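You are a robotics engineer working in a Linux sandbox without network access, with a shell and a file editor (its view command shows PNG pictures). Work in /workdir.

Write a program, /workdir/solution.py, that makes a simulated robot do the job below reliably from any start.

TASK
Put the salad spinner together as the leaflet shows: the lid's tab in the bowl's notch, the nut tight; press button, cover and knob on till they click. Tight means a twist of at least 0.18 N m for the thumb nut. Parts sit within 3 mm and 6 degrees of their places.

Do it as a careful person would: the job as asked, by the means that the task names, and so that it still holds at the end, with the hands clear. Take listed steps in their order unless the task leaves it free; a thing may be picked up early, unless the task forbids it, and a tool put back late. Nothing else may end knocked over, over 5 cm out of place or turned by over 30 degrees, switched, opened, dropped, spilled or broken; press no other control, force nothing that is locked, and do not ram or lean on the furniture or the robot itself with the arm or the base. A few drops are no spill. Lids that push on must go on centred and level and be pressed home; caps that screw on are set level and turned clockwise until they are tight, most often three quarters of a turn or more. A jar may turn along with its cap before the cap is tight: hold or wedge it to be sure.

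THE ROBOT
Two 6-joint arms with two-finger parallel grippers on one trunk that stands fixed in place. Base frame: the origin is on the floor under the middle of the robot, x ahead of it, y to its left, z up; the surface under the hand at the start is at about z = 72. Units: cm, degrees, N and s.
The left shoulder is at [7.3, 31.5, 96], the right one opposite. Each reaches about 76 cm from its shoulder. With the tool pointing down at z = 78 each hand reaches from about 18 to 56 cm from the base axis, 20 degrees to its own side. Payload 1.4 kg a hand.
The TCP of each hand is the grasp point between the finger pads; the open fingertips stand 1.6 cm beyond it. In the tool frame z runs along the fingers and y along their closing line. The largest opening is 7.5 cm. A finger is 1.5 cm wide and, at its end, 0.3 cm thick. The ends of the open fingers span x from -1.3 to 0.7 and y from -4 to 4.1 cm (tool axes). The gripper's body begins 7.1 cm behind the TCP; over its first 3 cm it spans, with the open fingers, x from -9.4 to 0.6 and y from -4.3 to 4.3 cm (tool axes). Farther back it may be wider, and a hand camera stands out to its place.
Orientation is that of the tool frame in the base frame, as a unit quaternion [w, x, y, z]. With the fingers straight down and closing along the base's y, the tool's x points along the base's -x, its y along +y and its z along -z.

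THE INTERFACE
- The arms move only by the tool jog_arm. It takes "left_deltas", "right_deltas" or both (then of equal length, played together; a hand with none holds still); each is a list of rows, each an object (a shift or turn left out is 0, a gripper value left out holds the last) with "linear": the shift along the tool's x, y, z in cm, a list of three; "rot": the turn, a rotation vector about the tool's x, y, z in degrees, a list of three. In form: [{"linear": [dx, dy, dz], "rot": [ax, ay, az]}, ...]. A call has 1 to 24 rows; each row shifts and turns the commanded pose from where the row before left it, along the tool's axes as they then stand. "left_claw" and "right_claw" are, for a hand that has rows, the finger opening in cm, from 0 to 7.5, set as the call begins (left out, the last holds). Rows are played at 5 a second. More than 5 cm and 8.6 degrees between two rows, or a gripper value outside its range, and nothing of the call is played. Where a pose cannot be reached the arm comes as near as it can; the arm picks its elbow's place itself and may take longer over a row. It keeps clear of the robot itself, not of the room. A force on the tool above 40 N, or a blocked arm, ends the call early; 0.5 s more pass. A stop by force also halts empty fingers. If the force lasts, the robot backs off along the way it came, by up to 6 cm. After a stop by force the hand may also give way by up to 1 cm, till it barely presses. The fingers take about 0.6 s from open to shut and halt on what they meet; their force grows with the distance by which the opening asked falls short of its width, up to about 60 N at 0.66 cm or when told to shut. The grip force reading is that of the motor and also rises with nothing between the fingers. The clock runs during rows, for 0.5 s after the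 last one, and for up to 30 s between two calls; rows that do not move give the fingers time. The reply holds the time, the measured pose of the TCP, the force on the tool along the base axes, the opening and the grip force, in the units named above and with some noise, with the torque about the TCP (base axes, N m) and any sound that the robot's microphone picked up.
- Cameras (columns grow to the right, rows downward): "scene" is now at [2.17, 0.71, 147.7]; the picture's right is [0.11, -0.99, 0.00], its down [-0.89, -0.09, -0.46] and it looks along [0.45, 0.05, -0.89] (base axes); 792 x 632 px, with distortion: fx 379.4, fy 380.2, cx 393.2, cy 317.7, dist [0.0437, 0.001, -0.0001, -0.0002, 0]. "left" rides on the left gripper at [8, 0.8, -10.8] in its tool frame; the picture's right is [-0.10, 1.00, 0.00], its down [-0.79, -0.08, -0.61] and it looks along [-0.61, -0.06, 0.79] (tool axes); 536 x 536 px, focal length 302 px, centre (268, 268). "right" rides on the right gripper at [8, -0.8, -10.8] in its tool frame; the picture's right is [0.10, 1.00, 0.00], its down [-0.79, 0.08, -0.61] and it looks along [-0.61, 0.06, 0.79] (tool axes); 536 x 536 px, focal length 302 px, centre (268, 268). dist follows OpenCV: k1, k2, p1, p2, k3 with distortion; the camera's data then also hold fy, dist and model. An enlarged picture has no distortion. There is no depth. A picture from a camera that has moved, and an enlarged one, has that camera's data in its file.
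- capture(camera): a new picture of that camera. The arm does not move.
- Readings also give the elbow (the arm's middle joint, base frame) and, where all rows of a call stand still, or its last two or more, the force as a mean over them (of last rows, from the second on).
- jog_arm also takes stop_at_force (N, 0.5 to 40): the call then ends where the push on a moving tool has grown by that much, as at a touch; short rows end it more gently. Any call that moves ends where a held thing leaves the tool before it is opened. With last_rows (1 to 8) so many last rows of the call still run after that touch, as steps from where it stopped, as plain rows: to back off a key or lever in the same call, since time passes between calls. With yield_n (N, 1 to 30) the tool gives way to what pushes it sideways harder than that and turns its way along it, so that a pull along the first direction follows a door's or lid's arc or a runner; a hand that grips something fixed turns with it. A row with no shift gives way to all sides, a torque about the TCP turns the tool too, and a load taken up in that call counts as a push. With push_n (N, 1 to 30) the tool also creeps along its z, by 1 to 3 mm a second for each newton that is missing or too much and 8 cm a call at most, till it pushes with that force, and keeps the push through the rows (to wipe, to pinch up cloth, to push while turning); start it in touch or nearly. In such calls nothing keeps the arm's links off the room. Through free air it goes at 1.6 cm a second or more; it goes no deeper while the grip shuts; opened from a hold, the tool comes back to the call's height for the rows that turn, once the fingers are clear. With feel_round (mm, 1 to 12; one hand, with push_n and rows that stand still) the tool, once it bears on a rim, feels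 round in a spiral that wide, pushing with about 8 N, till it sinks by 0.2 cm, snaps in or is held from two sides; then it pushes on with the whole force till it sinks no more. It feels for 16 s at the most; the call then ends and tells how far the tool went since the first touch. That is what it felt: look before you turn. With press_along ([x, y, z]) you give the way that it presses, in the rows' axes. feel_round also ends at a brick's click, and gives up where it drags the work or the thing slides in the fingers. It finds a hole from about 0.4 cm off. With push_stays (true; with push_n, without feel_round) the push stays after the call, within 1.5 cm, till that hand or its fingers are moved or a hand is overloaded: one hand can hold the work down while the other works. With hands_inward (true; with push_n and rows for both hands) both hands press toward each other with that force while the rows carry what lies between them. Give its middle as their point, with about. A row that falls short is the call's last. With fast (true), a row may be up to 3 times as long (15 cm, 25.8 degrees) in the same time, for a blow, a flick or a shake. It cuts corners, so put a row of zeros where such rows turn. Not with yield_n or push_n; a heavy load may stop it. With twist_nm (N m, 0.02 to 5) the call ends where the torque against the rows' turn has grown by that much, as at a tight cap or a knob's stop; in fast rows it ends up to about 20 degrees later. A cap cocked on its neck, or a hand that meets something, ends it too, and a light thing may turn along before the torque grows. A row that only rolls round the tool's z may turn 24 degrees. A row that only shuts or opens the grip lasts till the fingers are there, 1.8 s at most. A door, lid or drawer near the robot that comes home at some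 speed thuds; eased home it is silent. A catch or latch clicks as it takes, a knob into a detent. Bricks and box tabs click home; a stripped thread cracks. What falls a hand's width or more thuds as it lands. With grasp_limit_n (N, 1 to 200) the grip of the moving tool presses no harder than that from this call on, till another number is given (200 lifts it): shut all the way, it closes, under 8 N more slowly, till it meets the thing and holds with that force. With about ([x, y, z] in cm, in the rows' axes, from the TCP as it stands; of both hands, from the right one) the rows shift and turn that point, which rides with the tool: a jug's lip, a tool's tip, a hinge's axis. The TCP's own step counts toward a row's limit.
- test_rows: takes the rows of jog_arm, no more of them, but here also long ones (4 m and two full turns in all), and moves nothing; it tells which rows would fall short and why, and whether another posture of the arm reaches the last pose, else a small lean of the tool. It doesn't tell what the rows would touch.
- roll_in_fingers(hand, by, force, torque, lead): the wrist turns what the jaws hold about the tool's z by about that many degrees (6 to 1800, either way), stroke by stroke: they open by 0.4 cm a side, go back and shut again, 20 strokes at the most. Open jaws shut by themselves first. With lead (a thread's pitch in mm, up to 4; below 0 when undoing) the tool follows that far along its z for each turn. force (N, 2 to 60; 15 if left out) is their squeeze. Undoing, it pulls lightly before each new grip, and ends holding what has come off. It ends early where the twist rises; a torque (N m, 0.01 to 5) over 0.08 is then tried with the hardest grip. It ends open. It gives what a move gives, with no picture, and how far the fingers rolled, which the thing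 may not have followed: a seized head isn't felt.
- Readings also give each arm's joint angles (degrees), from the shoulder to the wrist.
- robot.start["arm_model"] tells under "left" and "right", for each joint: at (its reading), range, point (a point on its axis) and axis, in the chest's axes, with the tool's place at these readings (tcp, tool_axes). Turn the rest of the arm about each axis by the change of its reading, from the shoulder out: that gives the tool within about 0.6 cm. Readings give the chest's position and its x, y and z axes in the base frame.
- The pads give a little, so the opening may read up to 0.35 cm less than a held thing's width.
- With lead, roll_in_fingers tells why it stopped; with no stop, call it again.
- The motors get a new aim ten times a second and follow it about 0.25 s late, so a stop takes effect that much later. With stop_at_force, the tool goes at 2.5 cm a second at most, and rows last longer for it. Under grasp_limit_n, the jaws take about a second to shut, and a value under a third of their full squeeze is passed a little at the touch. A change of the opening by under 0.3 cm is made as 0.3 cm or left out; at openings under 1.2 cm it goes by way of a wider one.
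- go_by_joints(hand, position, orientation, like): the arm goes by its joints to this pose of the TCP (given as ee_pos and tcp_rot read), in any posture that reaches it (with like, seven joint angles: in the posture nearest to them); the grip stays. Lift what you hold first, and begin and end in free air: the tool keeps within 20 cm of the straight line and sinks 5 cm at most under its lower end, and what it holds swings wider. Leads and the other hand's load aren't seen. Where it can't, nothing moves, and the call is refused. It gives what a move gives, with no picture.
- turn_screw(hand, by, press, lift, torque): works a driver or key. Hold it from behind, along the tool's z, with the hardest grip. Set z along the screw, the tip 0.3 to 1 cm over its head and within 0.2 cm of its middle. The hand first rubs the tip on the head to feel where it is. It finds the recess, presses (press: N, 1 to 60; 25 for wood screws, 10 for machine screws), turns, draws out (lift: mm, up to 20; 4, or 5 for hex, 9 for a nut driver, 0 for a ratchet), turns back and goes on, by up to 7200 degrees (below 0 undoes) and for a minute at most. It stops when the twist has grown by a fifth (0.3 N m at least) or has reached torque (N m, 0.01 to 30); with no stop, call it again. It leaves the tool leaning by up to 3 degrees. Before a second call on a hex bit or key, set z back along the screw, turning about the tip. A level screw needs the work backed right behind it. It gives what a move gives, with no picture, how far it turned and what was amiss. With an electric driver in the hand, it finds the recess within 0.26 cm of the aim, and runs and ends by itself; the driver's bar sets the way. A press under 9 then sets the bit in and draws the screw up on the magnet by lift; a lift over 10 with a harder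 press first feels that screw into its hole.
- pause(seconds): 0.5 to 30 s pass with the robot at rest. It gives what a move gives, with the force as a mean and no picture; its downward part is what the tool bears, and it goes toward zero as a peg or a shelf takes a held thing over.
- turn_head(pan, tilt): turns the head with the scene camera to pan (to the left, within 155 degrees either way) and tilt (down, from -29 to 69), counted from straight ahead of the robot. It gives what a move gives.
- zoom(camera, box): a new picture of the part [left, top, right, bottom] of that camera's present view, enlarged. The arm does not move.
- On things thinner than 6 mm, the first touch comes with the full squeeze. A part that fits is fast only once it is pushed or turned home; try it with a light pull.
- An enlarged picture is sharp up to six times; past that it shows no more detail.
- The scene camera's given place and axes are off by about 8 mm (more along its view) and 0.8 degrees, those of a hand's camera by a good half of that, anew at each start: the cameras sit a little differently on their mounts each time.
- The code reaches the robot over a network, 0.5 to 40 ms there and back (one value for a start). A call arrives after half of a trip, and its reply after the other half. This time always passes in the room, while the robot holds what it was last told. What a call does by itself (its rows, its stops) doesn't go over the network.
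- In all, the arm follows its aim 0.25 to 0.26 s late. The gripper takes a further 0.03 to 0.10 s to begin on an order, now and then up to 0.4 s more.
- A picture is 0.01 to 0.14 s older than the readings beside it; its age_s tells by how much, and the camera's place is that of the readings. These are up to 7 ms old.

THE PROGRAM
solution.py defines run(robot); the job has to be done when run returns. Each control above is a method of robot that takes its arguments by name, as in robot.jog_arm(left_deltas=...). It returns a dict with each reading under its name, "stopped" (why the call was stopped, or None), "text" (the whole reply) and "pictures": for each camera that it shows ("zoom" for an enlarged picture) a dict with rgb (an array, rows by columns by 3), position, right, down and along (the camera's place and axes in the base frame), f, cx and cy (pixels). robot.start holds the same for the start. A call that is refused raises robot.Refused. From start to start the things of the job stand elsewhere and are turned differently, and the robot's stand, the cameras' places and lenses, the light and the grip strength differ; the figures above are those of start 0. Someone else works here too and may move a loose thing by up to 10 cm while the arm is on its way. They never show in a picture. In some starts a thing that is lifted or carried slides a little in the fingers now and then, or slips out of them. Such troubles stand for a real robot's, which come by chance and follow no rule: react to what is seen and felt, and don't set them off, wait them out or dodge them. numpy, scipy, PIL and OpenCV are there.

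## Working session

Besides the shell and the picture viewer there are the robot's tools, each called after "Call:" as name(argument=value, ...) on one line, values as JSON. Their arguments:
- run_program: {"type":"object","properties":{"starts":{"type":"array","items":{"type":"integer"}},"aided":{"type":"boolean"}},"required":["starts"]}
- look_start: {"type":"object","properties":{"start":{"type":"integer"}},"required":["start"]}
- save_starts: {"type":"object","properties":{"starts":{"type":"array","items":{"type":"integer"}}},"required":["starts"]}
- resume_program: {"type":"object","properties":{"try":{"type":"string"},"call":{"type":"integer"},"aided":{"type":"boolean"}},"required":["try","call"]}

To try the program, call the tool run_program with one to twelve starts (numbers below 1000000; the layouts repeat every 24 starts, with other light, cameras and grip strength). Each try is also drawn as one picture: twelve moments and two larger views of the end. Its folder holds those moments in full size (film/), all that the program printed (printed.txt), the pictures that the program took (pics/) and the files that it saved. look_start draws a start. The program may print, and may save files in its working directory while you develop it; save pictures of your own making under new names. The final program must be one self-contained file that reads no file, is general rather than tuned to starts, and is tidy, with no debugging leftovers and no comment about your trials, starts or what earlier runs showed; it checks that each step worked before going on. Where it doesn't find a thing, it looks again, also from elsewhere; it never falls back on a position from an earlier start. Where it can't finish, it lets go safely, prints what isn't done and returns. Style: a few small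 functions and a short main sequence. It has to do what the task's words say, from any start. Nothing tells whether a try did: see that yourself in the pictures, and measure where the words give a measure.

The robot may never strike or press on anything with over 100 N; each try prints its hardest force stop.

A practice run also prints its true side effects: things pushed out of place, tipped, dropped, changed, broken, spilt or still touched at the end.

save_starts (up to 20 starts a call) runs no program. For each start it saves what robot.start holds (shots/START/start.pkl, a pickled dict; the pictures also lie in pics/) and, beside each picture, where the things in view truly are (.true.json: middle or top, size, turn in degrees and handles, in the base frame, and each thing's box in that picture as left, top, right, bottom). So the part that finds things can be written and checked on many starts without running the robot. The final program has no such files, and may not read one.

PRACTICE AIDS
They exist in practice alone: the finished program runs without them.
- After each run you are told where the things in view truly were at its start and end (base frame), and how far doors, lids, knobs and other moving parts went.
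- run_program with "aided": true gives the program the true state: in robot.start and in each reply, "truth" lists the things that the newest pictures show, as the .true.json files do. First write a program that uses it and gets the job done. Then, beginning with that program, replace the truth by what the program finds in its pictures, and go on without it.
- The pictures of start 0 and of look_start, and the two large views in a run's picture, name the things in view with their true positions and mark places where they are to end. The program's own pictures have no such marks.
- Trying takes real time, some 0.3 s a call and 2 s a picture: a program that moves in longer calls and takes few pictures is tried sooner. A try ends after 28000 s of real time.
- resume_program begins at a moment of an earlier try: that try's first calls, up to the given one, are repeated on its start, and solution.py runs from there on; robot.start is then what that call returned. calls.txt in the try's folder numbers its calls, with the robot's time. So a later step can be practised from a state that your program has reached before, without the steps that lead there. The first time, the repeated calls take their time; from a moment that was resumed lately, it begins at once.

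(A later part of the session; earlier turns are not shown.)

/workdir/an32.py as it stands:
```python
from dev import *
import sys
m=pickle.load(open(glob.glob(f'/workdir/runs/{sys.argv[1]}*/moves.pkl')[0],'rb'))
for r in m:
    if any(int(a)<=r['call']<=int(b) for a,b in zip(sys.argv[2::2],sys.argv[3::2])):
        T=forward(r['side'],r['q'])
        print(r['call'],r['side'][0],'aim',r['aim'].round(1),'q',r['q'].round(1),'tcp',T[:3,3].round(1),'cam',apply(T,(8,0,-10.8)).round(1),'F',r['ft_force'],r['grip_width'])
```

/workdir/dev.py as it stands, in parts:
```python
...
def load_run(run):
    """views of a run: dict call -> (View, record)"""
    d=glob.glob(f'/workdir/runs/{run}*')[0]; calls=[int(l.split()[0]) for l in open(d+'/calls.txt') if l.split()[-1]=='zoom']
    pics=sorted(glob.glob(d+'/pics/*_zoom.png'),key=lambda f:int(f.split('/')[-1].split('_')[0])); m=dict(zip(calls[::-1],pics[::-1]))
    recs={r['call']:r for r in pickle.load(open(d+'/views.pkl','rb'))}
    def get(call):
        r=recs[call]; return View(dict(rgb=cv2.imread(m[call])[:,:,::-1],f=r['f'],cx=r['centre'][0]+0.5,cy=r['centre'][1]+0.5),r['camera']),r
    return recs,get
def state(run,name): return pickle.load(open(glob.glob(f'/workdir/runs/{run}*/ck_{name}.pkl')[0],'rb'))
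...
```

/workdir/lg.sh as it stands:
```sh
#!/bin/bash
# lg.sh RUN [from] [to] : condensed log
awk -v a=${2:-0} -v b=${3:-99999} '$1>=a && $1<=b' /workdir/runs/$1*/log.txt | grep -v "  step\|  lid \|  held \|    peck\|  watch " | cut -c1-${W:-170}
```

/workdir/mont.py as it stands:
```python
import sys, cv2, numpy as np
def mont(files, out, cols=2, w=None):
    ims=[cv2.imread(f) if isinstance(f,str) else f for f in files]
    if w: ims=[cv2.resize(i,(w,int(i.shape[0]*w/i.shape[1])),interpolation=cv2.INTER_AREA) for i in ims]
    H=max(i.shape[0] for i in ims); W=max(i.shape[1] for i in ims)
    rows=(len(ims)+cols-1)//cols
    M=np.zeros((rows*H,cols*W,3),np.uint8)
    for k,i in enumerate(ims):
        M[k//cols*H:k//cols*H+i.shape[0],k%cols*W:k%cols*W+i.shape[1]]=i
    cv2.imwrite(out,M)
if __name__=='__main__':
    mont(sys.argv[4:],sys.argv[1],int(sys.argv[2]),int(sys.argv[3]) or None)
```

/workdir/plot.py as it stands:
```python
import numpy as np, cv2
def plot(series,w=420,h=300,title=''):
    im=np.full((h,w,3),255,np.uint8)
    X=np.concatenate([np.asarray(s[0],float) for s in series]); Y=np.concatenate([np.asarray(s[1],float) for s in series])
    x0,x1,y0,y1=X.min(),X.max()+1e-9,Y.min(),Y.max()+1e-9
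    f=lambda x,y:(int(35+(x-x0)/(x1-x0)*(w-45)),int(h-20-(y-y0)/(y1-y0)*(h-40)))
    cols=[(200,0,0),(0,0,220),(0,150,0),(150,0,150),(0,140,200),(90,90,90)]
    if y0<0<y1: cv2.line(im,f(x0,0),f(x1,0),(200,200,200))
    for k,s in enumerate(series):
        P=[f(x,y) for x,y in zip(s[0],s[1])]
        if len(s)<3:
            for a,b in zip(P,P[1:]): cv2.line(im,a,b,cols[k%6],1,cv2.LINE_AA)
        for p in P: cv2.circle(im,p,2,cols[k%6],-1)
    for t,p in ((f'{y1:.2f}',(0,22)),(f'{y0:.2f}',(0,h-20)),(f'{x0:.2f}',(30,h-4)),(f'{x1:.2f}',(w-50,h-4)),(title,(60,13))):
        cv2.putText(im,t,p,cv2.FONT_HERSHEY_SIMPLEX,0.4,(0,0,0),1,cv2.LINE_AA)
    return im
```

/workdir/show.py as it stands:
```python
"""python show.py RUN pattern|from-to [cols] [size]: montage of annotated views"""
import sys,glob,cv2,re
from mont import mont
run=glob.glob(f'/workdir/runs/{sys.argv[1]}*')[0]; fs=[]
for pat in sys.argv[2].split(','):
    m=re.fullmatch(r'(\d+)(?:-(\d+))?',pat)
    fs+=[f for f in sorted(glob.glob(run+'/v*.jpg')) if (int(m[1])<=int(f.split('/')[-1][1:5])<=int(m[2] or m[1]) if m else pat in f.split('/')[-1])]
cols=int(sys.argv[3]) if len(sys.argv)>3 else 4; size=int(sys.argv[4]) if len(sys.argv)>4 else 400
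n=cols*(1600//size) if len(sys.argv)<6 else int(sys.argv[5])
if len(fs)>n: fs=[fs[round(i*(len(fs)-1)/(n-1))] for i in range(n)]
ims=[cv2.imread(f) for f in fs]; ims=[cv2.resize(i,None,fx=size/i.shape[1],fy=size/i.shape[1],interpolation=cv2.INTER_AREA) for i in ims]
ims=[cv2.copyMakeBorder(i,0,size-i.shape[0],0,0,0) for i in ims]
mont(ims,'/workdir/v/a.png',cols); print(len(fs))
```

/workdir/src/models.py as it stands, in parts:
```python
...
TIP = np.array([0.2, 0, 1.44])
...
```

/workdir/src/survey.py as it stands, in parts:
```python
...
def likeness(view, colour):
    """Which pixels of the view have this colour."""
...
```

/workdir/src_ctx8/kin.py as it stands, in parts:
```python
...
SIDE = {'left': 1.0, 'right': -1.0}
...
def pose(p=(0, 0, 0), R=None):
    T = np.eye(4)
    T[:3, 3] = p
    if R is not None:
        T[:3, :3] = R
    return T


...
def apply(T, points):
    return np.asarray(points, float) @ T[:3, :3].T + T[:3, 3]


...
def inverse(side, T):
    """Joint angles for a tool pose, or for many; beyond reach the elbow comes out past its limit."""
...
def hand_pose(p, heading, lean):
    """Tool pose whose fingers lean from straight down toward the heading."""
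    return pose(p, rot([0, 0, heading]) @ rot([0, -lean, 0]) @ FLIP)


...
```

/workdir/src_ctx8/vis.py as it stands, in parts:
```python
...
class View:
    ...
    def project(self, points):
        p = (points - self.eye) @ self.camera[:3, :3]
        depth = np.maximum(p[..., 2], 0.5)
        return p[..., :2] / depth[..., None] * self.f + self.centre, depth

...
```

View /workdir/runs/050_start29/film.png

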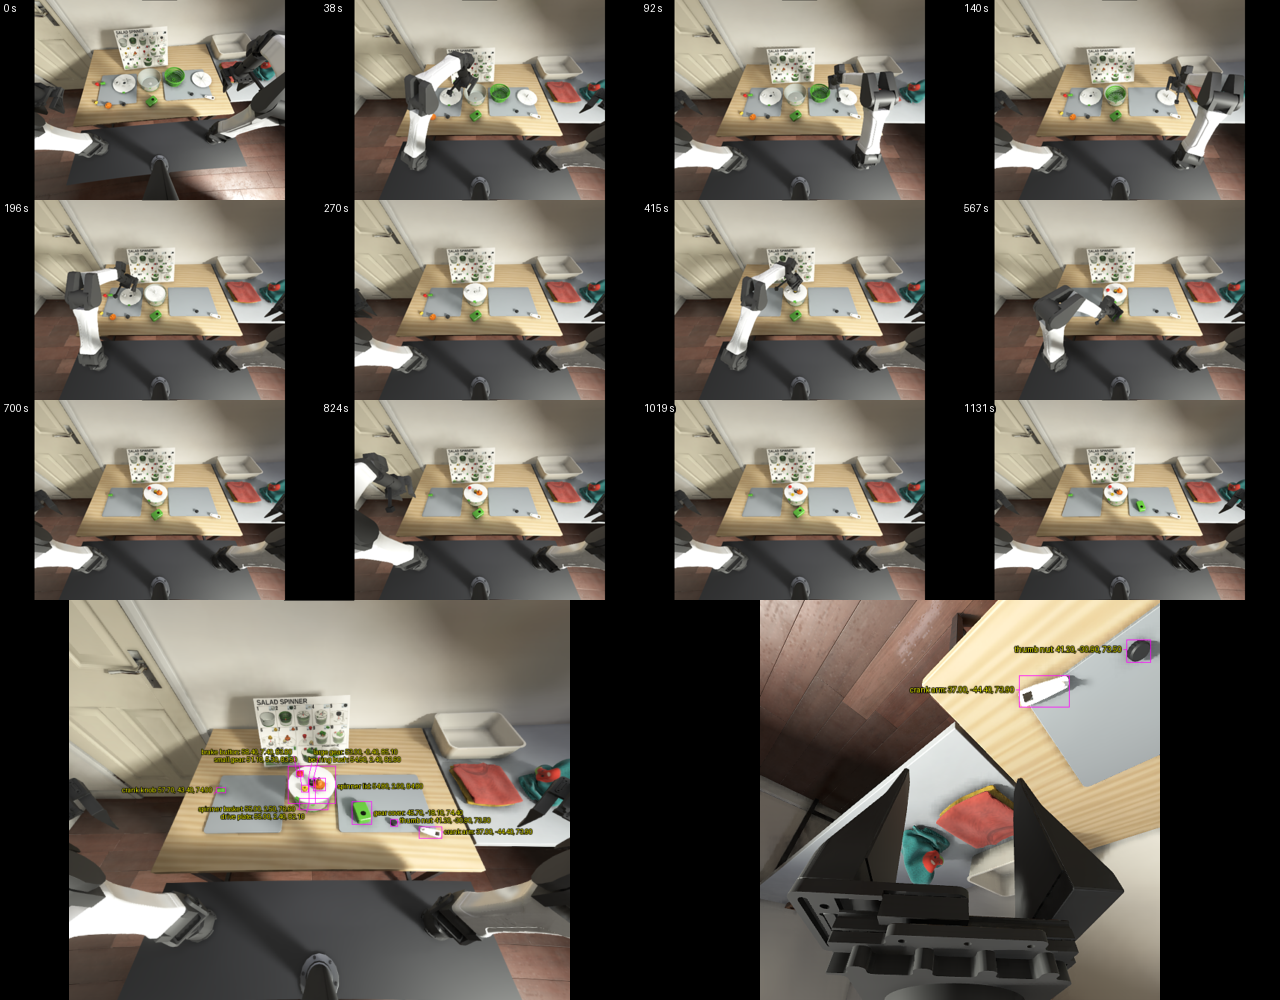

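```bash
cd /workdir && grep "find bowl" runs/050*/log.txt | cut -c1-150; grep "INSPECT lid" runs/0[345]*/log.txt | cut -c1-150;  awk '$1>=520 && $1<=640' runs/050_start29/log.txt | grep -v "step\|peck\|held" | cut -c1-170 | head -70; python show.py 050_start29 find_bowl,200,215,257,270,271 3 530
```

```text
runs/050_start28/log.txt:  14   10   find bowl [54.39 -7.09 76.97] 0.82 (54.34 -7.06 72.02 t0.0 y-90.0)
runs/050_start29/log.txt:  14   10   find bowl [54.92  3.02 76.97] 0.76 (54.94 3.07 72.00 t0.1 y-89.9)
runs/050_start31/log.txt:  15   12   find bowl [ 55.11 -12.69  76.97] 0.77 (55.05 -12.67 72.04 t0.1 y-92.0)
runs/050_start34/log.txt:  14   14   find bowl [56.34 -0.5  76.97] 0.79 (56.10 -0.51 72.01 t0.1 y-88.0)
runs/044_start2/log.txt: 214  213   INSPECT lid 0.84 (54.20 3.54 82.27 t0.0 y-90.3) [0.17 0.01 0.04] yaw -0.34
runs/044_start3/log.txt: 203  204   INSPECT lid 0.81 (55.61 -1.37 82.30 t0.1 y-90.0) [0.03 0.01 0.06] yaw -0.04
runs/049_start0/log.txt: 220  221   INSPECT lid 0.85 (53.56 8.60 82.31 t0.0 y-89.5) [0.07 0.05 0.12] yaw 0.28
runs/049_start10/log.txt: 254  273   INSPECT lid 0.81 (55.21 -1.74 82.31 t0.0 y-90.5) [0.14 0.02 0.01] yaw -0.55
runs/049_start4/log.txt: 243  241   INSPECT lid 0.80 (55.38 -6.69 82.31 t0.0 y-90.3) [0.03 0.01 0.14] yaw -0.07
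runs/050_start28/log.txt: 221  237   INSPECT lid 0.84 (54.29 -7.07 82.32 t0.0 y-89.6) [0.05 0.   0.02] yaw 0.38
runs/050_start29/log.txt: 270  271   INSPECT lid 0.85 (54.68 3.08 82.59 t1.9 y-92.1) [0.09 0.3  1.97] yaw -2.15
runs/050_start31/log.txt: 235  243   INSPECT lid 0.80 (55.04 -12.76 82.63 t1.9 y-92.3) [0.03 0.3  1.78] yaw -0.35
runs/050_start34/log.txt: 217  237   INSPECT lid 0.85 (56.08 -0.45 82.31 t0.0 y-87.9) [0.08 0.01 0.09] yaw 0.11
 520  549 == checkpoint button real 514 cpu 108
 521  549   track lid 0.75 [-0.04 -0.08 -0.01  0.17  1.39 -1.78]
 522  549   refind cover 0.94 (37.35 2.71 72.08 t0.1 y-52.3)
 522  549   plan cover left home cost 2.96 q [ -38.73   31.4    43.97 -117.51   -9.79   -8.05] [-22.97  58.11 -38.69 -40.64 -37.34 -58.58] grip [-0.77  0.    2.73]
 527  562   sight cover 0.89 (37.25 2.56 72.06 t0.7 y-52.5) [ 0.05 -0.14 -0.35  0.21  0.6  -0.2 ]
 531  566   sight cover 0.87 (37.27 2.47 72.11 t0.7 y-52.6) [ 0.02 -0.09  0.05 -0.14  0.03 -0.13]
 535  569   sight cover 0.89 (37.33 2.52 72.15 t0.7 y-52.4) [ 0.07  0.04  0.04 -0.03  0.05  0.23]
 536  570   at grip [-0.1  -0.05 -0.04 -0.29  0.46  0.28]
 538  574   gripped 5.76 want 5.80 [-0.16 -0.03 -0.13 -0.34  0.71  0.39]
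 544  581   lid 0.70 [-0.16 -0.37  0.58  0.99  2.41 -2.57]
 549  585   lid 0.71 [ 0.29 -0.07  0.17 -0.22  0.43  0.04]
 549  585   align [-0.22  0.04 -0.25  0.38 -7.65  0.36]
 551  587   lid 0.56 [ 0.01  0.04 -0.09  0.06  0.14 -0.  ]
 551  587   align [-1.84 -0.26 -2.2  -0.42 -2.11  0.66]
 553  588   lid 0.72 [-0.02 -0.14 -0.09  0.56  0.52 -0.14]
 553  588   align [-1.93 -0.19 -2.21 -0.83 -8.74  0.77]
 555  590   lid 0.62 [-0.03 -0.05 -0.17  0.11  0.21  0.03]
 555  590   align [-1.89 -0.21 -2.24 -2.94 -9.52  1.07]
 557  591   lid 0.62 [-0.11  0.02 -0.08  0.13  0.15  0.05]
 557  591   align [-1.91 -0.21 -2.22 -3.2  -8.28  1.09]
 559  592   lid 0.62 [ 0.1  -0.07  0.05  0.03 -0.02  0.03]
 559  592   align [ -1.91  -0.25  -2.23  -3.18 -11.49   1.24]
 561  593   lid 0.63 [-0.15 -0.03 -0.03  0.   -0.1   0.01]
 561  593   align [-1.91 -0.3  -2.2  -3.49 -6.56  1.52]
 563  594   lid 0.63 [ 0.11 -0.07  0.07  0.02 -0.02  0.02]
 563  594   align [-1.87 -0.37 -2.22 -1.43 -9.9   1.36]
 565  595   lid 0.67 [-0.02  0.02 -0.    0.04 -0.01 -0.01]
 565  595   align [-1.89 -0.28 -2.2  -1.48 -9.63  1.33]
 568  597   lid 0.65 [ 0.33 -0.14  0.61 -0.22 -1.05 -0.19]
 568  597   PECK cover 5.50 to [-2.02 -0.34  3.63 -2.25  2.83  1.48]
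 572  601   lid 0.62 [-0.38  0.21 -0.59 -0.22  1.01  0.1 ]
 572  601   align [ -1.23  -0.53  -3.19  -0.05 -21.29   7.15]
 574  603   lid 0.55 [ 0.06  0.11 -0.15  0.07  0.09 -0.01]
 574  603   align [ -1.    -0.83  -3.31  -0.94 -22.52   2.68]
 576  604   lid 0.65 [ 0.06 -0.05  0.11  0.02  0.06  0.02]
 576  604   align [ -1.13  -0.62  -3.26  -0.78 -23.04   1.32]
 578  605   lid 0.66 [-0.04 -0.03 -0.02  0.02  0.11  0.  ]
 578  605   align [ -1.15  -0.59  -3.25  -0.9  -22.78   1.71]
 580  606   lid 0.66 [ 0.01  0.01  0.   -0.01  0.02 -0.01]
 580  606   align [ -1.18  -0.61  -3.24  -0.9  -22.44   2.28]
 582  607   lid 0.66 [-0.45  0.12 -0.73  0.47  1.42 -0.13]
 582  607   align [ -1.2   -0.55  -3.22  -0.9  -22.11   2.66]
 584  609   lid 0.20 [-0.63 -0.93  1.69 -2.19 -0.86  0.67]
 584  609   MISHAP cover the lid is out of sight
 590  618   laid (37.99 1.81 72.09 t1.8 y-52.0) lowest 71.94
 598  630   track lid 0.40 [-0.4  -0.19 -0.39  0.02  0.28 -0.19]
 599  630   track lid 0.36 [-0.39 -0.14 -0.38  0.    0.17  0.16]
 600  630   refind cover 0.93 (37.96 2.06 72.06 t0.0 y-52.4)
 601  630   plan cover left home cost 3.66 q [ -38.92   32.46   41.74 -116.38   -9.77   -7.98] [-22.97  58.11 -38.69 -40.64 -37.34 -58.58] grip [-0.77  0.    2.73]
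 606  642   sight cover 0.88 (37.92 2.02 72.01 t0.7 y-52.5) [ 0.12 -0.02 -0.4   0.21  0.64 -0.09]
 610  646   sight cover 0.85 (38.02 2.01 72.12 t0.7 y-52.5) [ 0.1  -0.02  0.11 -0.12 -0.    0.03]
 613  649   sight cover 0.87 (38.00 1.93 72.16 t0.6 y-52.4) [-0.02 -0.08  0.04  0.19 -0.11  0.12]
 615  651   at grip [-0.03  0.04 -0.1  -0.26  0.3   0.16]
 617  654   gripped 5.76 want 5.80 [ 0.01  0.02 -0.1  -0.23  0.21  0.13]
 623  662   lid 0.48 [-0.93 -0.37  0.59 -0.06  3.31 -0.69]
 627  666   lid 0.44 [-0.1   0.27 -0.01 -0.26  0.05 -0.44]
 627  666   align [ 0.31 -0.23  0.33  0.   -0.48  0.41]
 631  669   lid 0.45 [ 0.22 -0.53 -0.05  1.07  0.83  0.  ]
 631  669   PECK cover 5.50 to [-0.32  0.27  4.58 -0.48 -4.68  0.37]
 633  671   lid 0.51 [-0.05 -0.12  0.03  0.23 -0.26 -2.42]
 633  671   align [-0.04  0.27 -0.29 -1.27 -5.71  2.92]
 635  673   lid 0.27 [-0.39  0.45  1.17  1.91  0.08 -1.82]
 635  673   MISHAP cover the lid is out of sight
5
```

View /workdir/v/a.png

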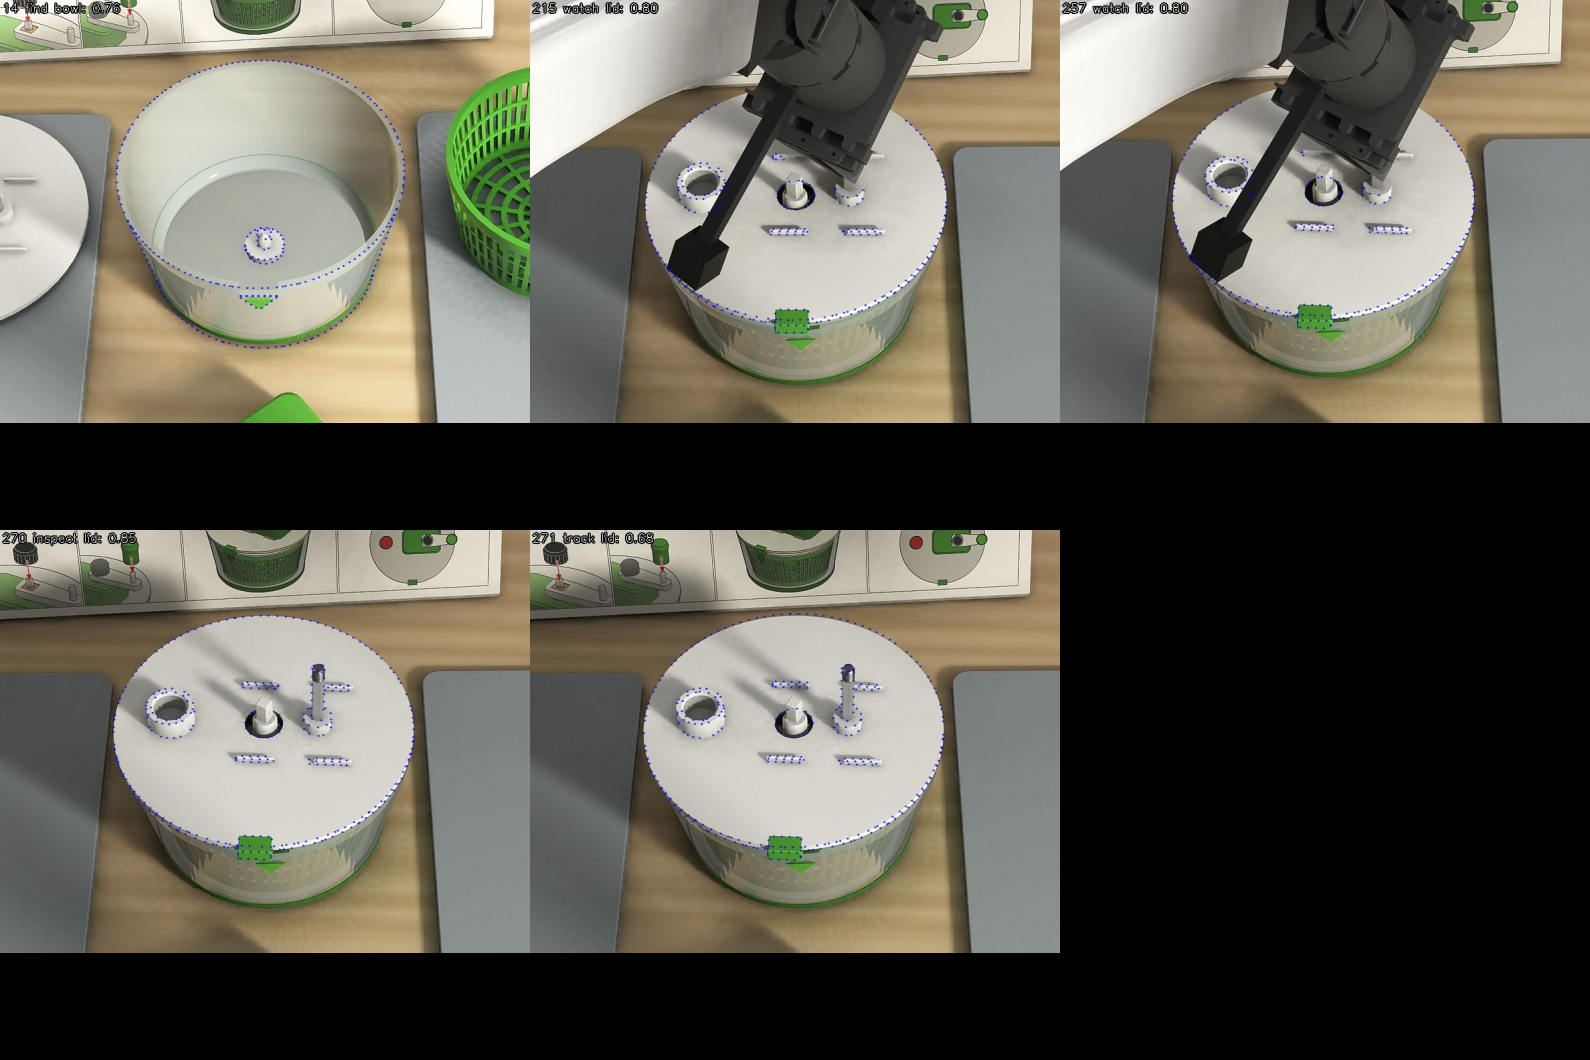

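```bash
cd /workdir && cat > an37.py <<'E'
from dev import *
ims=[]
for run in ('050_start29','050_start31','050_start34','050_start28'):
    recs,get=load_run(run); B=state(run,'survey')['parts']['bowl']['pose']
    cs=[c for c,r in recs.items() if r['name'].startswith(('track bowl','track basket','track drive'))][-3:]
    w=[c for c,r in recs.items() if r['name'].startswith('watch lid')]; cs+=[w[0],w[-1]]+[c for c,r in recs.items() if r['name'].startswith('inspect lid')][:1]
    row=[]
    for c in cs:
        v,r=get(c); T=r['items'][0][1]; P=B.copy()
        if r['name'].startswith(('track','inspect')): P[:2,3]=T[:2,3]
        a,z=np.meshgrid(np.radians(np.arange(-16,16,0.125)),np.arange(11,6,-0.025)); rad=8.03+(z-0.37)*1.46/9.56
        pts=apply(P,np.dstack([rad*np.sin(a),-rad*np.cos(a),z])); uv=v.project(pts)[0].astype(np.float32)
        im=cv2.remap(v.rgb[:,:,::-1],uv[...,0],uv[...,1],cv2.INTER_CUBIC); m=cv2.remap(likeness(v,'green').astype(np.uint8)*255,uv[...,0],uv[...,1],cv2.INTER_LINEAR)
        im[cv2.Canny(m,50,100)>0]=(0,0,255); im[:,128]=255; im[::40,:8]=0
        cv2.putText(im,'%s %d %s'%(run[-2:],c,r['name'][:12]),(2,12),0,0.45,(0,0,0),1); ims.append(im)
mont(ims,'v/a.png',6)
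E
python an37.py
```

```text
(no output)
```

View /workdir/v/a.png

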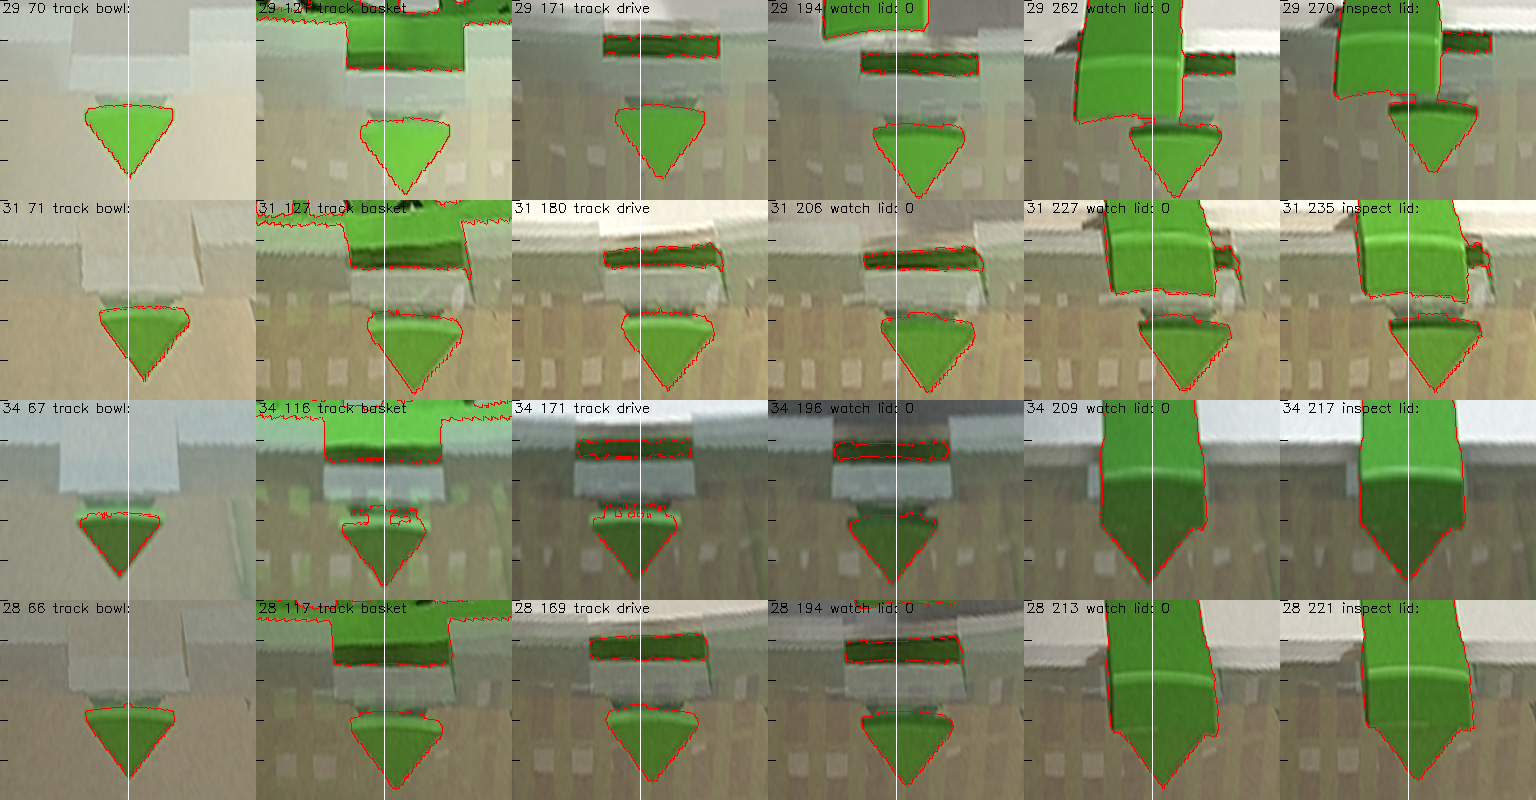

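```bash
cd /workdir && awk '$1>=541 && $1<=557' runs/050_start29/log.txt | cut -c1-190; python an32.py 050_start29 542 557; grep -h "INSPECT basket\|INSPECT drive" runs/0[45]*/log.txt | sed 's/.*INSPECT//' | cut -c1-90 | sed 's/(.*)//' | tr '\n' ';' ; echo; grep -h "PECK lid 0.80" runs/0[345]*/log.txt | sed 's/.*to//' | tr '\n' ';'
```

```text
 541  575   held 0.93 [ 0.06  0.04  0.07  0.08 -0.14  0.13] opening 5.76
 541  575 == checkpoint held cover real 534 cpu 115
 544  581   lid 0.70 [-0.16 -0.37  0.58  0.99  2.41 -2.57]
 545  583       step [  0.     9.06 -16.12  13.6   -2.25  -2.92] went [  0.04   9.59 -15.79  12.22  -1.72  -2.89] lag [-0.04  0.96 -1.49  2.56 -1.43 -0.82]
 546  584       step [-0.41  3.28 -8.1   5.56  0.    0.  ] went [-0.26  2.63 -7.1   5.08 -0.08 -0.21] lag [-0.46  1.97 -2.32  2.26 -0.05  0.2 ]
 547  585       step [ 0.    2.5  -4.77  2.61  0.    0.  ] went [ 0.04  2.72 -5.1   3.09 -0.01 -0.  ] lag [-0.08  1.46 -1.49  1.54 -0.12 -0.  ]
 548  585       step [ 0.    0.61  0.   -0.99 -0.38  0.25] went [ 0.05  1.29 -0.81 -0.7  -0.19  0.1 ] lag [-0.09  0.91  0.34 -1.54 -1.36  0.95]
 549  585   lid 0.71 [ 0.29 -0.07  0.17 -0.22  0.43  0.04]
 549  585   held 0.92 [ 0.   -0.01  0.   -0.04  0.02  0.12] opening 5.76
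 549  585   align [-0.22  0.04 -0.25  0.38 -7.65  0.36]
 550  587       step [ 0.    4.33 -8.55  6.73 -0.49  0.53] went [-0.    2.59 -1.29  4.23 -0.5   0.61] lag [-0.04  3.36 -8.92  4.28 -1.15  0.73]
 551  587   lid 0.56 [ 0.01  0.04 -0.09  0.06  0.14 -0.  ]
 551  587   held 0.90 [ 0.    0.   -0.    0.04  0.01 -0.08] opening 5.76
 551  587   align [-1.84 -0.26 -2.2  -0.42 -2.11  0.66]
 552  588       step [ 0.    2.85 -9.41  3.81  0.    0.  ] went [ 0.05  1.4  -2.49  1.42 -0.41 -0.1 ] lag [-0.09  3.72 -9.18  4.78  0.28  0.08]
 553  588   lid 0.72 [-0.02 -0.14 -0.09  0.56  0.52 -0.14]
 553  588   held 0.90 [-0.   -0.   -0.    0.   -0.02 -0.02] opening 5.76
 553  588   align [-1.93 -0.19 -2.21 -0.83 -8.74  0.77]
 554  590       step [  0.     4.27 -11.67   6.67   0.     0.57] went [ 0.56  1.53 -2.    0.88 -1.98  0.09] lag [ -0.6    5.64 -12.33   8.39   1.84   1.24]
 555  590   lid 0.62 [-0.03 -0.05 -0.17  0.11  0.21  0.03]
 555  590   held 0.91 [-0.   -0.    0.   -0.04  0.01  0.01] opening 5.76
 555  590   align [-1.89 -0.21 -2.24 -2.94 -9.52  1.07]
 556  591       step [-1.    2.44 -8.82  5.35  2.48  0.98] went [ 0.01 -0.3   0.75 -0.2  -0.11  0.1 ] lag [ -1.39   6.21 -12.22   8.15   3.49   1.88]
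 557  591   lid 0.62 [-0.11  0.02 -0.08  0.13  0.15  0.05]
 557  591   held 0.90 [ 0.    0.    0.   -0.01 -0.02  0.01] opening 5.76
 557  591   align [-1.91 -0.21 -2.22 -3.2  -8.28  1.09]
542 l aim [-23.   47.9 -40.  -36.8 -37.9 -59. ] q [-22.9  48.9 -40.5 -36.1 -36.9 -58.1] tcp [54.5  1.9 94.3] cam [53.7 15.2 96.4] F [2.5, -0.8, 0.4] 5.76
543 l aim [-23.   47.7 -37.5 -39.  -37.9 -59. ] q [-23.   49.  -38.1 -37.7 -36.8 -58.5] tcp [54.3  2.  93.1] cam [53.6 15.2 95.3] F [4.4, -1.6, 1.5] 5.76
545 l aim [-23.   59.5 -55.4 -22.9 -39.9 -62.2] q [-22.9  58.6 -53.9 -25.5 -38.5 -61.4] tcp [54.3  1.6 91.7] cam [54.5 14.8 94.1] F [-5.7, 1.8, -2.7] 5.76
546 l aim [-23.6  63.2 -63.3 -18.1 -38.6 -61.4] q [-23.2  61.2 -61.  -20.4 -38.6 -61.6] tcp [54.2  1.4 92.5] cam [54.4 14.6 95. ] F [-6.4, 2.7, -2.6] 5.76
547 l aim [-23.2  65.4 -67.6 -15.8 -38.7 -61.6] q [-23.1  63.9 -66.1 -17.3 -38.6 -61.6] tcp [54.2  1.4 92.3] cam [54.5 14.6 94.9] F [-5.1, 2.4, -0.6] 5.76
548 l aim [-23.2  66.1 -66.6 -19.6 -40.2 -60.5] q [-23.1  65.2 -66.9 -18.  -38.8 -61.5] tcp [54.6  1.2 91.6] cam [54.8 14.4 94.1] F [-0.3, -0.8, 0.7] 5.76
550 l aim [-23.1  71.2 -72.   -9.5 -40.5 -60.2] q [-23.1  67.8 -68.2 -13.8 -39.3 -60.9] tcp [53.1  1.7 89.6] cam [53.5 14.8 92.5] F [0.2, 0.9, 0.8] 5.76
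552 l aim [-23.1  72.9 -72.   -7.6 -39.4 -60.9] q [-23.   69.2 -70.7 -12.4 -39.7 -61. ] tcp [53.   1.7 89.5] cam [53.5 14.8 92.3] F [-1.6, 0.7, 3.8] 5.76
554 l aim [-23.1  76.4 -72.   -5.  -39.8 -59.7] q [-22.5  70.7 -72.7 -11.5 -41.7 -60.9] tcp [53.1  1.7 89.3] cam [53.6 14.9 91.7] F [-0.7, 2.4, 11.1] 5.76
556 l aim [-23.9  76.6 -72.   -5.  -38.3 -58.9] q [-22.5  70.4 -71.9 -11.7 -41.8 -60.8] tcp [53.   1.7 89.2] cam [53.5 14.9 91.6] F [-1.9, 4.3, 11.4] 5.76
 basket 0.78  [0.18 0.01 0.04] yaw -0.32; drive plate 0.80  [0.12 0.04 0.12] yaw 0.00; basket 0.77  [0.16 0.01 0.03] yaw -0.48; drive plate 0.81  [0.06 0.02 0.1 ] yaw 0.11; basket 0.84  [0.06 0.03 0.13] yaw -0.05; drive plate 0.81  [0.12 0.06 0.11] yaw 0.01; basket 0.77  [0.13 0.05 0.05] yaw 0.28; drive plate 0.79  [0.12 0.   0.12] yaw 0.09; basket 0.78  [0.11 0.   0.12] yaw -0.18; drive plate 0.79  [0.07 0.01 0.18] yaw -0.27; basket 0.81  [0.02 0.01 0.02] yaw -0.49; drive plate 0.81  [0.05 0.01 0.07] yaw -0.56; basket 0.78  [0.18 0.   0.04] yaw -0.32; drive plate 0.82  [0.13 0.04 0.15] yaw 0.15; basket 0.81  [0.03 0.02 0.12] yaw -0.08; drive plate 0.80  [0.14 0.02 0.14] yaw 44.71; basket 0.79  [0.06 0.01 0.06] yaw 0.10; drive plate 0.75  [0.12 0.03 0.03] yaw 0.17;
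 [-0.19  0.04  0.32 -0.   -0.15 -0.29]; [-0.18 -0.01  0.31 -0.39  0.41 -0.01]; [ 0.03 -0.11  0.28  0.11 -0.71 -0.18]; [-0.23 -0.05  0.06 -0.42  0.15 -0.55]; [-0.08 -0.05  0.26 -1.26 -0.1  -0.15]; [-0.03 -0.01  0.31  0.3  -0.21  0.42]; [ 0.18  0.05  0.45 -0.8   0.49 -0.53]; [ 0.11  0.03  0.45 -0.83  0.74 -0.42]; [ 0.05  0.1   0.47 -0.84  0.68  1.15]; [ 0.03 -0.04  0.4  -0.8   1.08 -1.38]; [-0.13 -0.01  0.42 -1.39  1.02  2.36]; [-0.12  0.04  0.35 -0.45  1.61 -2.17]; [ 0.04  0.08  0.4  -1.13 -0.13 -0.24]; [-0.12  0.02  0.26 -0.3  -0.05  0.03];
```

```bash
cd /workdir && cat > an38.py <<'E'
from dev import *
for y in (8,3,-2,-7,-12):
  for side in ('left','right'):
    line='%3d %s '%(y,side[0])
    for lean in (-40,-25,30,40,50,60,70):
        head=-90*SIDE[side]
        T=hand_pose((55,y-2.05,82.3+1.5),head,lean)@pose(-TIP)
        q=inverse(side,T)
        # reach margin
        e=np.radians(q[2])+np.arctan2(24.5,6); d=np.sqrt(26.4**2+25.22**2+2*26.4*25.22*np.cos(e))
        line+='| %3d: e%4.0f p%4.0f s%4.0f r%4.0f '%(lean,q[2],q[3],q[4],q[5])
    print(line)
print([(e,round(51.62-np.sqrt(26.4**2+25.22**2+2*26.4*25.22*np.cos(np.radians(e)+np.arctan2(24.5,6))),1)) for e in range(-20,-76,-5)])
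E
python an38.py; W=200 ./lg.sh 050_start31 0 1100 | grep "plan cover\|PECK cover\|MISHAP\|learn\|INSPECT" | head -60; grep "plan cover\|PECK cover" runs/050_start28/log.txt runs/050_start34/log.txt | cut -c18-200
```

```text
  8 l | -40: e -76 p  19 s  30 r -44 | -25: e -76 p  10 s  20 r -51 |  30: e -55 p -22 s -28 r -66 |  40: e -40 p -33 s -38 r -67 |  50: e -31 p -42 s -48 r -67 |  60: e -23 p -51 s -58 r -66 |  70: e -17 p -63 s -68 r -63 
  8 r | -40: e -76 p  21 s -26 r  36 | -25: e -76 p  12 s -18 r  43 |  30: e -76 p -17 s  25 r  54 |  40: e -76 p -24 s  34 r  53 |  50: e -51 p -44 s  43 r  51 |  60: e -34 p -63 s  52 r  47 |  70: e -22 p -84 s  60 r  39 
  3 l | -40: e -76 p  20 s  29 r -40 | -25: e -76 p  11 s  19 r -47 |  30: e -76 p -14 s -27 r -61 |  40: e -51 p -32 s -36 r -61 |  50: e -36 p -45 s -46 r -60 |  60: e -25 p -59 s -56 r -57 |  70: e -16 p -76 s -65 r -51 
  3 r | -40: e -76 p  20 s -28 r  39 | -25: e -76 p  11 s -19 r  46 |  30: e -76 p -15 s  26 r  59 |  40: e -57 p -30 s  36 r  59 |  50: e -39 p -46 s  45 r  58 |  60: e -27 p -61 s  55 r  54 |  70: e -17 p -79 s  64 r  47 
 -2 l | -40: e -76 p  21 s  27 r -37 | -25: e -76 p  12 s  18 r -44 |  30: e -76 p -16 s -25 r -56 |  40: e -76 p -22 s -35 r -55 |  50: e -45 p -46 s -44 r -54 |  60: e -31 p -63 s -53 r -50 |  70: e -19 p -83 s -61 r -42 
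 -2 r | -40: e -76 p  19 s -30 r  42 | -25: e -76 p  11 s -20 r  50 |  30: e -63 p -18 s  27 r  64 |  40: e -43 p -33 s  37 r  65 |  50: e -32 p -44 s  47 r  64 |  60: e -24 p -55 s  57 r  63 |  70: e -16 p -69 s  67 r  58 
 -7 l | -40: e -76 p  22 s  26 r -35 | -25: e -76 p  12 s  17 r -41 |  30: e -76 p -19 s -24 r -51 |  40: e -76 p -26 s -33 r -50 |  50: e -72 p -36 s -42 r -48 |  60: e -41 p -63 s -50 r -44 |  70: e -26 p -86 s -58 r -35 
 -7 r | -40: e -76 p  18 s -31 r  46 | -25: e -76 p  10 s -21 r  54 |  30: e -47 p -24 s  28 r  69 |  40: e -37 p -32 s  38 r  71 |  50: e -30 p -39 s  49 r  72 |  60: e -24 p -45 s  59 r  73 |  70: e -20 p -53 s  69 r  72 
-12 l | -40: e -76 p  23 s  24 r -32 | -25: e -76 p  13 s  16 r -38 |  30: e -76 p -21 s -23 r -47 |  40: e -76 p -29 s -31 r -46 |  50: e -76 p -38 s -39 r -44 |  60: e -62 p -57 s -47 r -39 |  70: e -38 p -84 s -54 r -30 
-12 r | -40: e -76 p  16 s -33 r  50 | -25: e -76 p   9 s -22 r  58 |  30: e -40 p -24 s  29 r  76 |  40: e -34 p -29 s  39 r  78 |  50: e -30 p -32 s  50 r  81 |  60: e -28 p -34 s  60 r  84 |  70: e -28 p -33 s  70 r  88 
[(-20, np.float64(6.1)), (-25, np.float64(5.1)), (-30, np.float64(4.1)), (-35, np.float64(3.3)), (-40, np.float64(2.6)), (-45, np.float64(1.9)), (-50, np.float64(1.3)), (-55, np.float64(0.9)), (-60, np.float64(0.5)), (-65, np.float64(0.2)), (-70, np.float64(0.1)), (-75, np.float64(0.0))]
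  42   41    learn left error [-0.05  1.79 -1.7   4.61  1.12] offsets [-0.23  0.29  0.4   3.14  2.7  -0.38  1.08 -1.24  0.17]
  46   44    learn left error [ 0.03  0.02 -0.11  0.03  0.1 ] offsets [-0.27  0.35  0.38  3.17  2.66 -0.42  1.16 -1.19  0.14]
  50   48    learn left error [-0.15 -0.1   0.01  0.41 -0.16] offsets [-0.37  0.29  0.47  3.24  2.79 -0.57  1.11 -1.31  0.15]
  59   63    learn right error [-1.16 -0.59 -0.43  0.25  2.58] offsets [-0.45  0.07  0.16  2.1   1.05 -0.27  0.67 -0.26  0.14]
  63   66    learn right error [ 0.45 -0.79 -0.26 -0.86 -0.53] offsets [-0.76  0.19  0.13  2.17  1.56  3.26  0.85 -0.6   0.02]
  67   69    learn right error [-0.05  0.19 -0.11  0.29  0.05] offsets [-0.64  0.24  0.07  2.22  1.5   2.76  0.84 -0.61 -0.04]
 126  128   INSPECT basket 0.81 (55.04 -12.69 72.95 t0.0 y29.9) [0.03 0.02 0.12] yaw -0.08
 179  184   INSPECT drive plate 0.80 (54.92 -12.71 80.74 t0.1 y102.7) [0.14 0.02 0.14] yaw 44.71
 235  243   INSPECT lid 0.80 (55.04 -12.76 82.63 t1.9 y-92.3) [0.03 0.3  1.78] yaw -0.35
 290  295   INSPECT bush 0.76 (54.88 -12.74 81.73 t0.3 y-32.0) [0.25 0.   0.36] yaw 0.05
 290  295   MISHAP bush it does not sit right
 346  355   INSPECT bush 0.81 (54.81 -12.98 81.73 t0.3 y-106.3) [0.07 0.   0.2 ] yaw -0.32
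 400  416   INSPECT small gear 0.73 (54.74 -13.06 83.19 t0.6 y-78.6) [0.09 0.02 0.47] yaw -1.24
 458  484   INSPECT large gear 0.68 (54.74 -16.46 83.21 t0.5 y-9.2) [0.07 0.03 0.42] yaw -0.52
 510  539   INSPECT button 0.77 (55.18 -6.95 82.34 t0.9 y-33.4) [0.05 0.01 0.97] yaw -0.43
 516  549   plan cover right home cost 4.38 q [ 23.77  39.83  20.54 -53.18 -15.39  22.12] [   8.42   52.54  -28.96  -28.6    13.27 -102.88] grip [0.57 0.   2.84]
 546  587   PECK cover 5.50 to [-0.27 -0.1   4.8   0.19 -2.43  0.08]
 552  591   PECK cover 2.60 to [-0.42 -0.02  1.59  0.5   0.24  0.09]
 570  602   PECK cover 1.75 to [-0.12  0.08  1.54  0.93 -0.17 -0.01]
 581  610   PECK cover 1.75 to [-0.03 -0.09  1.5   0.32 -0.33 -0.14]
 593  617   PECK cover 1.75 to [-0.13 -0.03  1.52  0.46 -0.15  0.16]
 604  624   PECK cover 1.75 to [-0.07 -0.02  1.52  0.56 -0.02 -0.37]
 617  632   PECK cover 1.75 to [-0.07  0.01  1.52  0.61 -0.07  0.11]
 636  644   PECK cover 1.75 to [ 0.12  0.06  1.09  0.85  0.48 -0.66]
 650  653   PECK cover 0.60 to [0.16 0.07 0.47 0.96 0.68 0.51]
 656  657   PECK cover 0.60 to [ 0.05 -0.04  0.46  0.66  1.03  0.53]
 667  664   PECK cover 0.60 to [ 0.07 -0.01  0.46  0.73  1.1   0.91]
 688  676   PECK cover 0.60 to [ 0.07 -0.08  0.47  0.68  1.65 -0.05]
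 693  679   PECK cover 0.60 to [ 0.04 -0.05  0.44  0.73  1.38  0.92]
 711  691   PECK cover 0.60 to [ 0.23  0.08  0.51  1.26  1.58 -0.46]
 733  704   PECK cover 0.60 to [ 0.14  0.03  0.48  1.28  1.81 -0.09]
 751  716   PECK cover 0.60 to [ 0.13 -0.05  0.47  1.08  1.92 -0.01]
 767  726   PECK cover 0.60 to [0.24 0.04 0.48 1.38 1.23 1.28]
 787  739   PECK cover 0.60 to [ 0.14  0.02  0.49  1.69  0.49 -0.71]
 797  746   PECK cover 0.60 to [ 0.08  0.01  0.51  1.5  -0.27  1.53]
 811  755   PECK cover 0.60 to [ 0.14 -0.02  0.48  1.64  0.84 -1.34]
 811  755   MISHAP cover it would not go on
 829  779   plan cover right home cost 5.08 q [ 23.52  39.98  20.38 -53.01 -15.49  21.99] [   8.47   52.15  -28.25  -28.94   13.27 -102.93] grip [0.57 0.   2.84]
 861  818   PECK cover 5.50 to [-0.19 -0.4   4.62 -0.03 -2.98 -0.32]
 869  823   PECK cover 2.60 to [-0.29 -0.1   1.63  0.77 -0.53 -0.2 ]
 875  827   PECK cover 1.75 to [ 0.05 -0.07  1.15  0.94 -1.07 -0.25]
 895  840   PECK cover 0.60 to [ 0.22 -0.07  0.41  1.07 -0.73 -0.26]
 913  852   PECK cover 0.60 to [ 0.21  0.01  0.47  0.38 -0.18  0.17]
 927  861   PECK cover 0.60 to [ 0.31  0.01  0.46  0.33 -0.27  0.33]
 941  870   PECK cover 0.60 to [ 0.23 -0.09  0.45  0.04  0.33 -0.09]
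 956  880   PECK cover 0.60 to [ 0.32 -0.01  0.45  0.26  0.1   0.59]
 979  894   PECK cover 0.60 to [ 0.28 -0.02  0.46  0.35  0.99 -0.59]
 997  906   PECK cover 0.60 to [ 0.26  0.06  0.48  0.63  1.03 -0.18]
1013  916   PECK cover 0.60 to [ 0.16 -0.07  0.46  0.27  1.07  0.45]
1026  924   PECK cover 0.60 to [0.18 0.01 0.47 0.47 0.83 1.32]
1040  934   PECK cover 0.60 to [ 0.3   0.02  0.47  0.72  1.74 -0.69]
1053  942   PECK cover 0.60 to [ 0.09 -0.    0.47  0.58  1.1   1.71]
1073  955   PECK cover 0.60 to [ 0.3   0.    0.47  0.82  0.26 -1.35]
1073  955   MISHAP cover it would not go on
1091  979   plan cover right home cost 5.79 q [ 23.46  39.91  20.42 -53.11 -15.5   21.87] [   8.52   52.17  -28.27  -28.94   13.27 -102.98] grip [0.57 0.   2.84]
log.txt: 429  469   plan cover right home cost 4.45 q [  7.63  67.57 -31.66 -18.6    3.04 -13.3 ] [  13.09   55.82  -33.06  -29.53   17.92 -103.86] grip [0.68 0.   2.78]
log.txt: 459  506   PECK cover 5.50 to [-0.24 -0.02  4.85  0.26 -2.62  0.2 ]
log.txt: 470  513   PECK cover 2.60 to [ 0.15 -0.01  2.03  0.19 -1.32  0.18]
log.txt: 478  518   PECK cover 1.75 to [-0.16  0.03  0.95  0.29  0.16  0.21]
log.txt: 491  526   PECK cover 0.60 to [ 0.05  0.02  0.16  0.97  0.35 -0.28]
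log.txt: 503  558   plan cover left to (45.00 25.50 72.80 t0.0 y0.0) cost 6.43 q [-52.15  57.98 -21.08 -49.85   3.84  56.44] [ -8.    40.54  12.08 -63.25   0.12   7.49] grip [-0.05  0
log.txt: 539  604   plan cover left home cost 4.90 q [ -10.74   31.6    55.57 -137.48    6.26    6.56] [-25.17  62.14 -43.28 -47.32 -44.5  -51.97] grip [-0.87  0.    3.09]
log.txt: 570  640   PECK cover 5.50 to [-0.21 -0.07  4.61 -0.5  -1.5  -0.14]
log.txt: 588  650   PECK cover 2.60 to [-0.13  0.15  2.09 -0.49 -0.31  0.12]
log.txt: 596  654   PECK cover 2.60 to [-0.24  0.06  1.75 -0.66  0.02 -0.16]
log.txt: 603  659   PECK cover 1.75 to [-0.23 -0.03  0.74 -0.79  0.41 -0.13]
log.txt: 621  669   PECK cover 0.60 to [ 0.09 -0.04  0.16 -0.54  0.2  -0.01]
```

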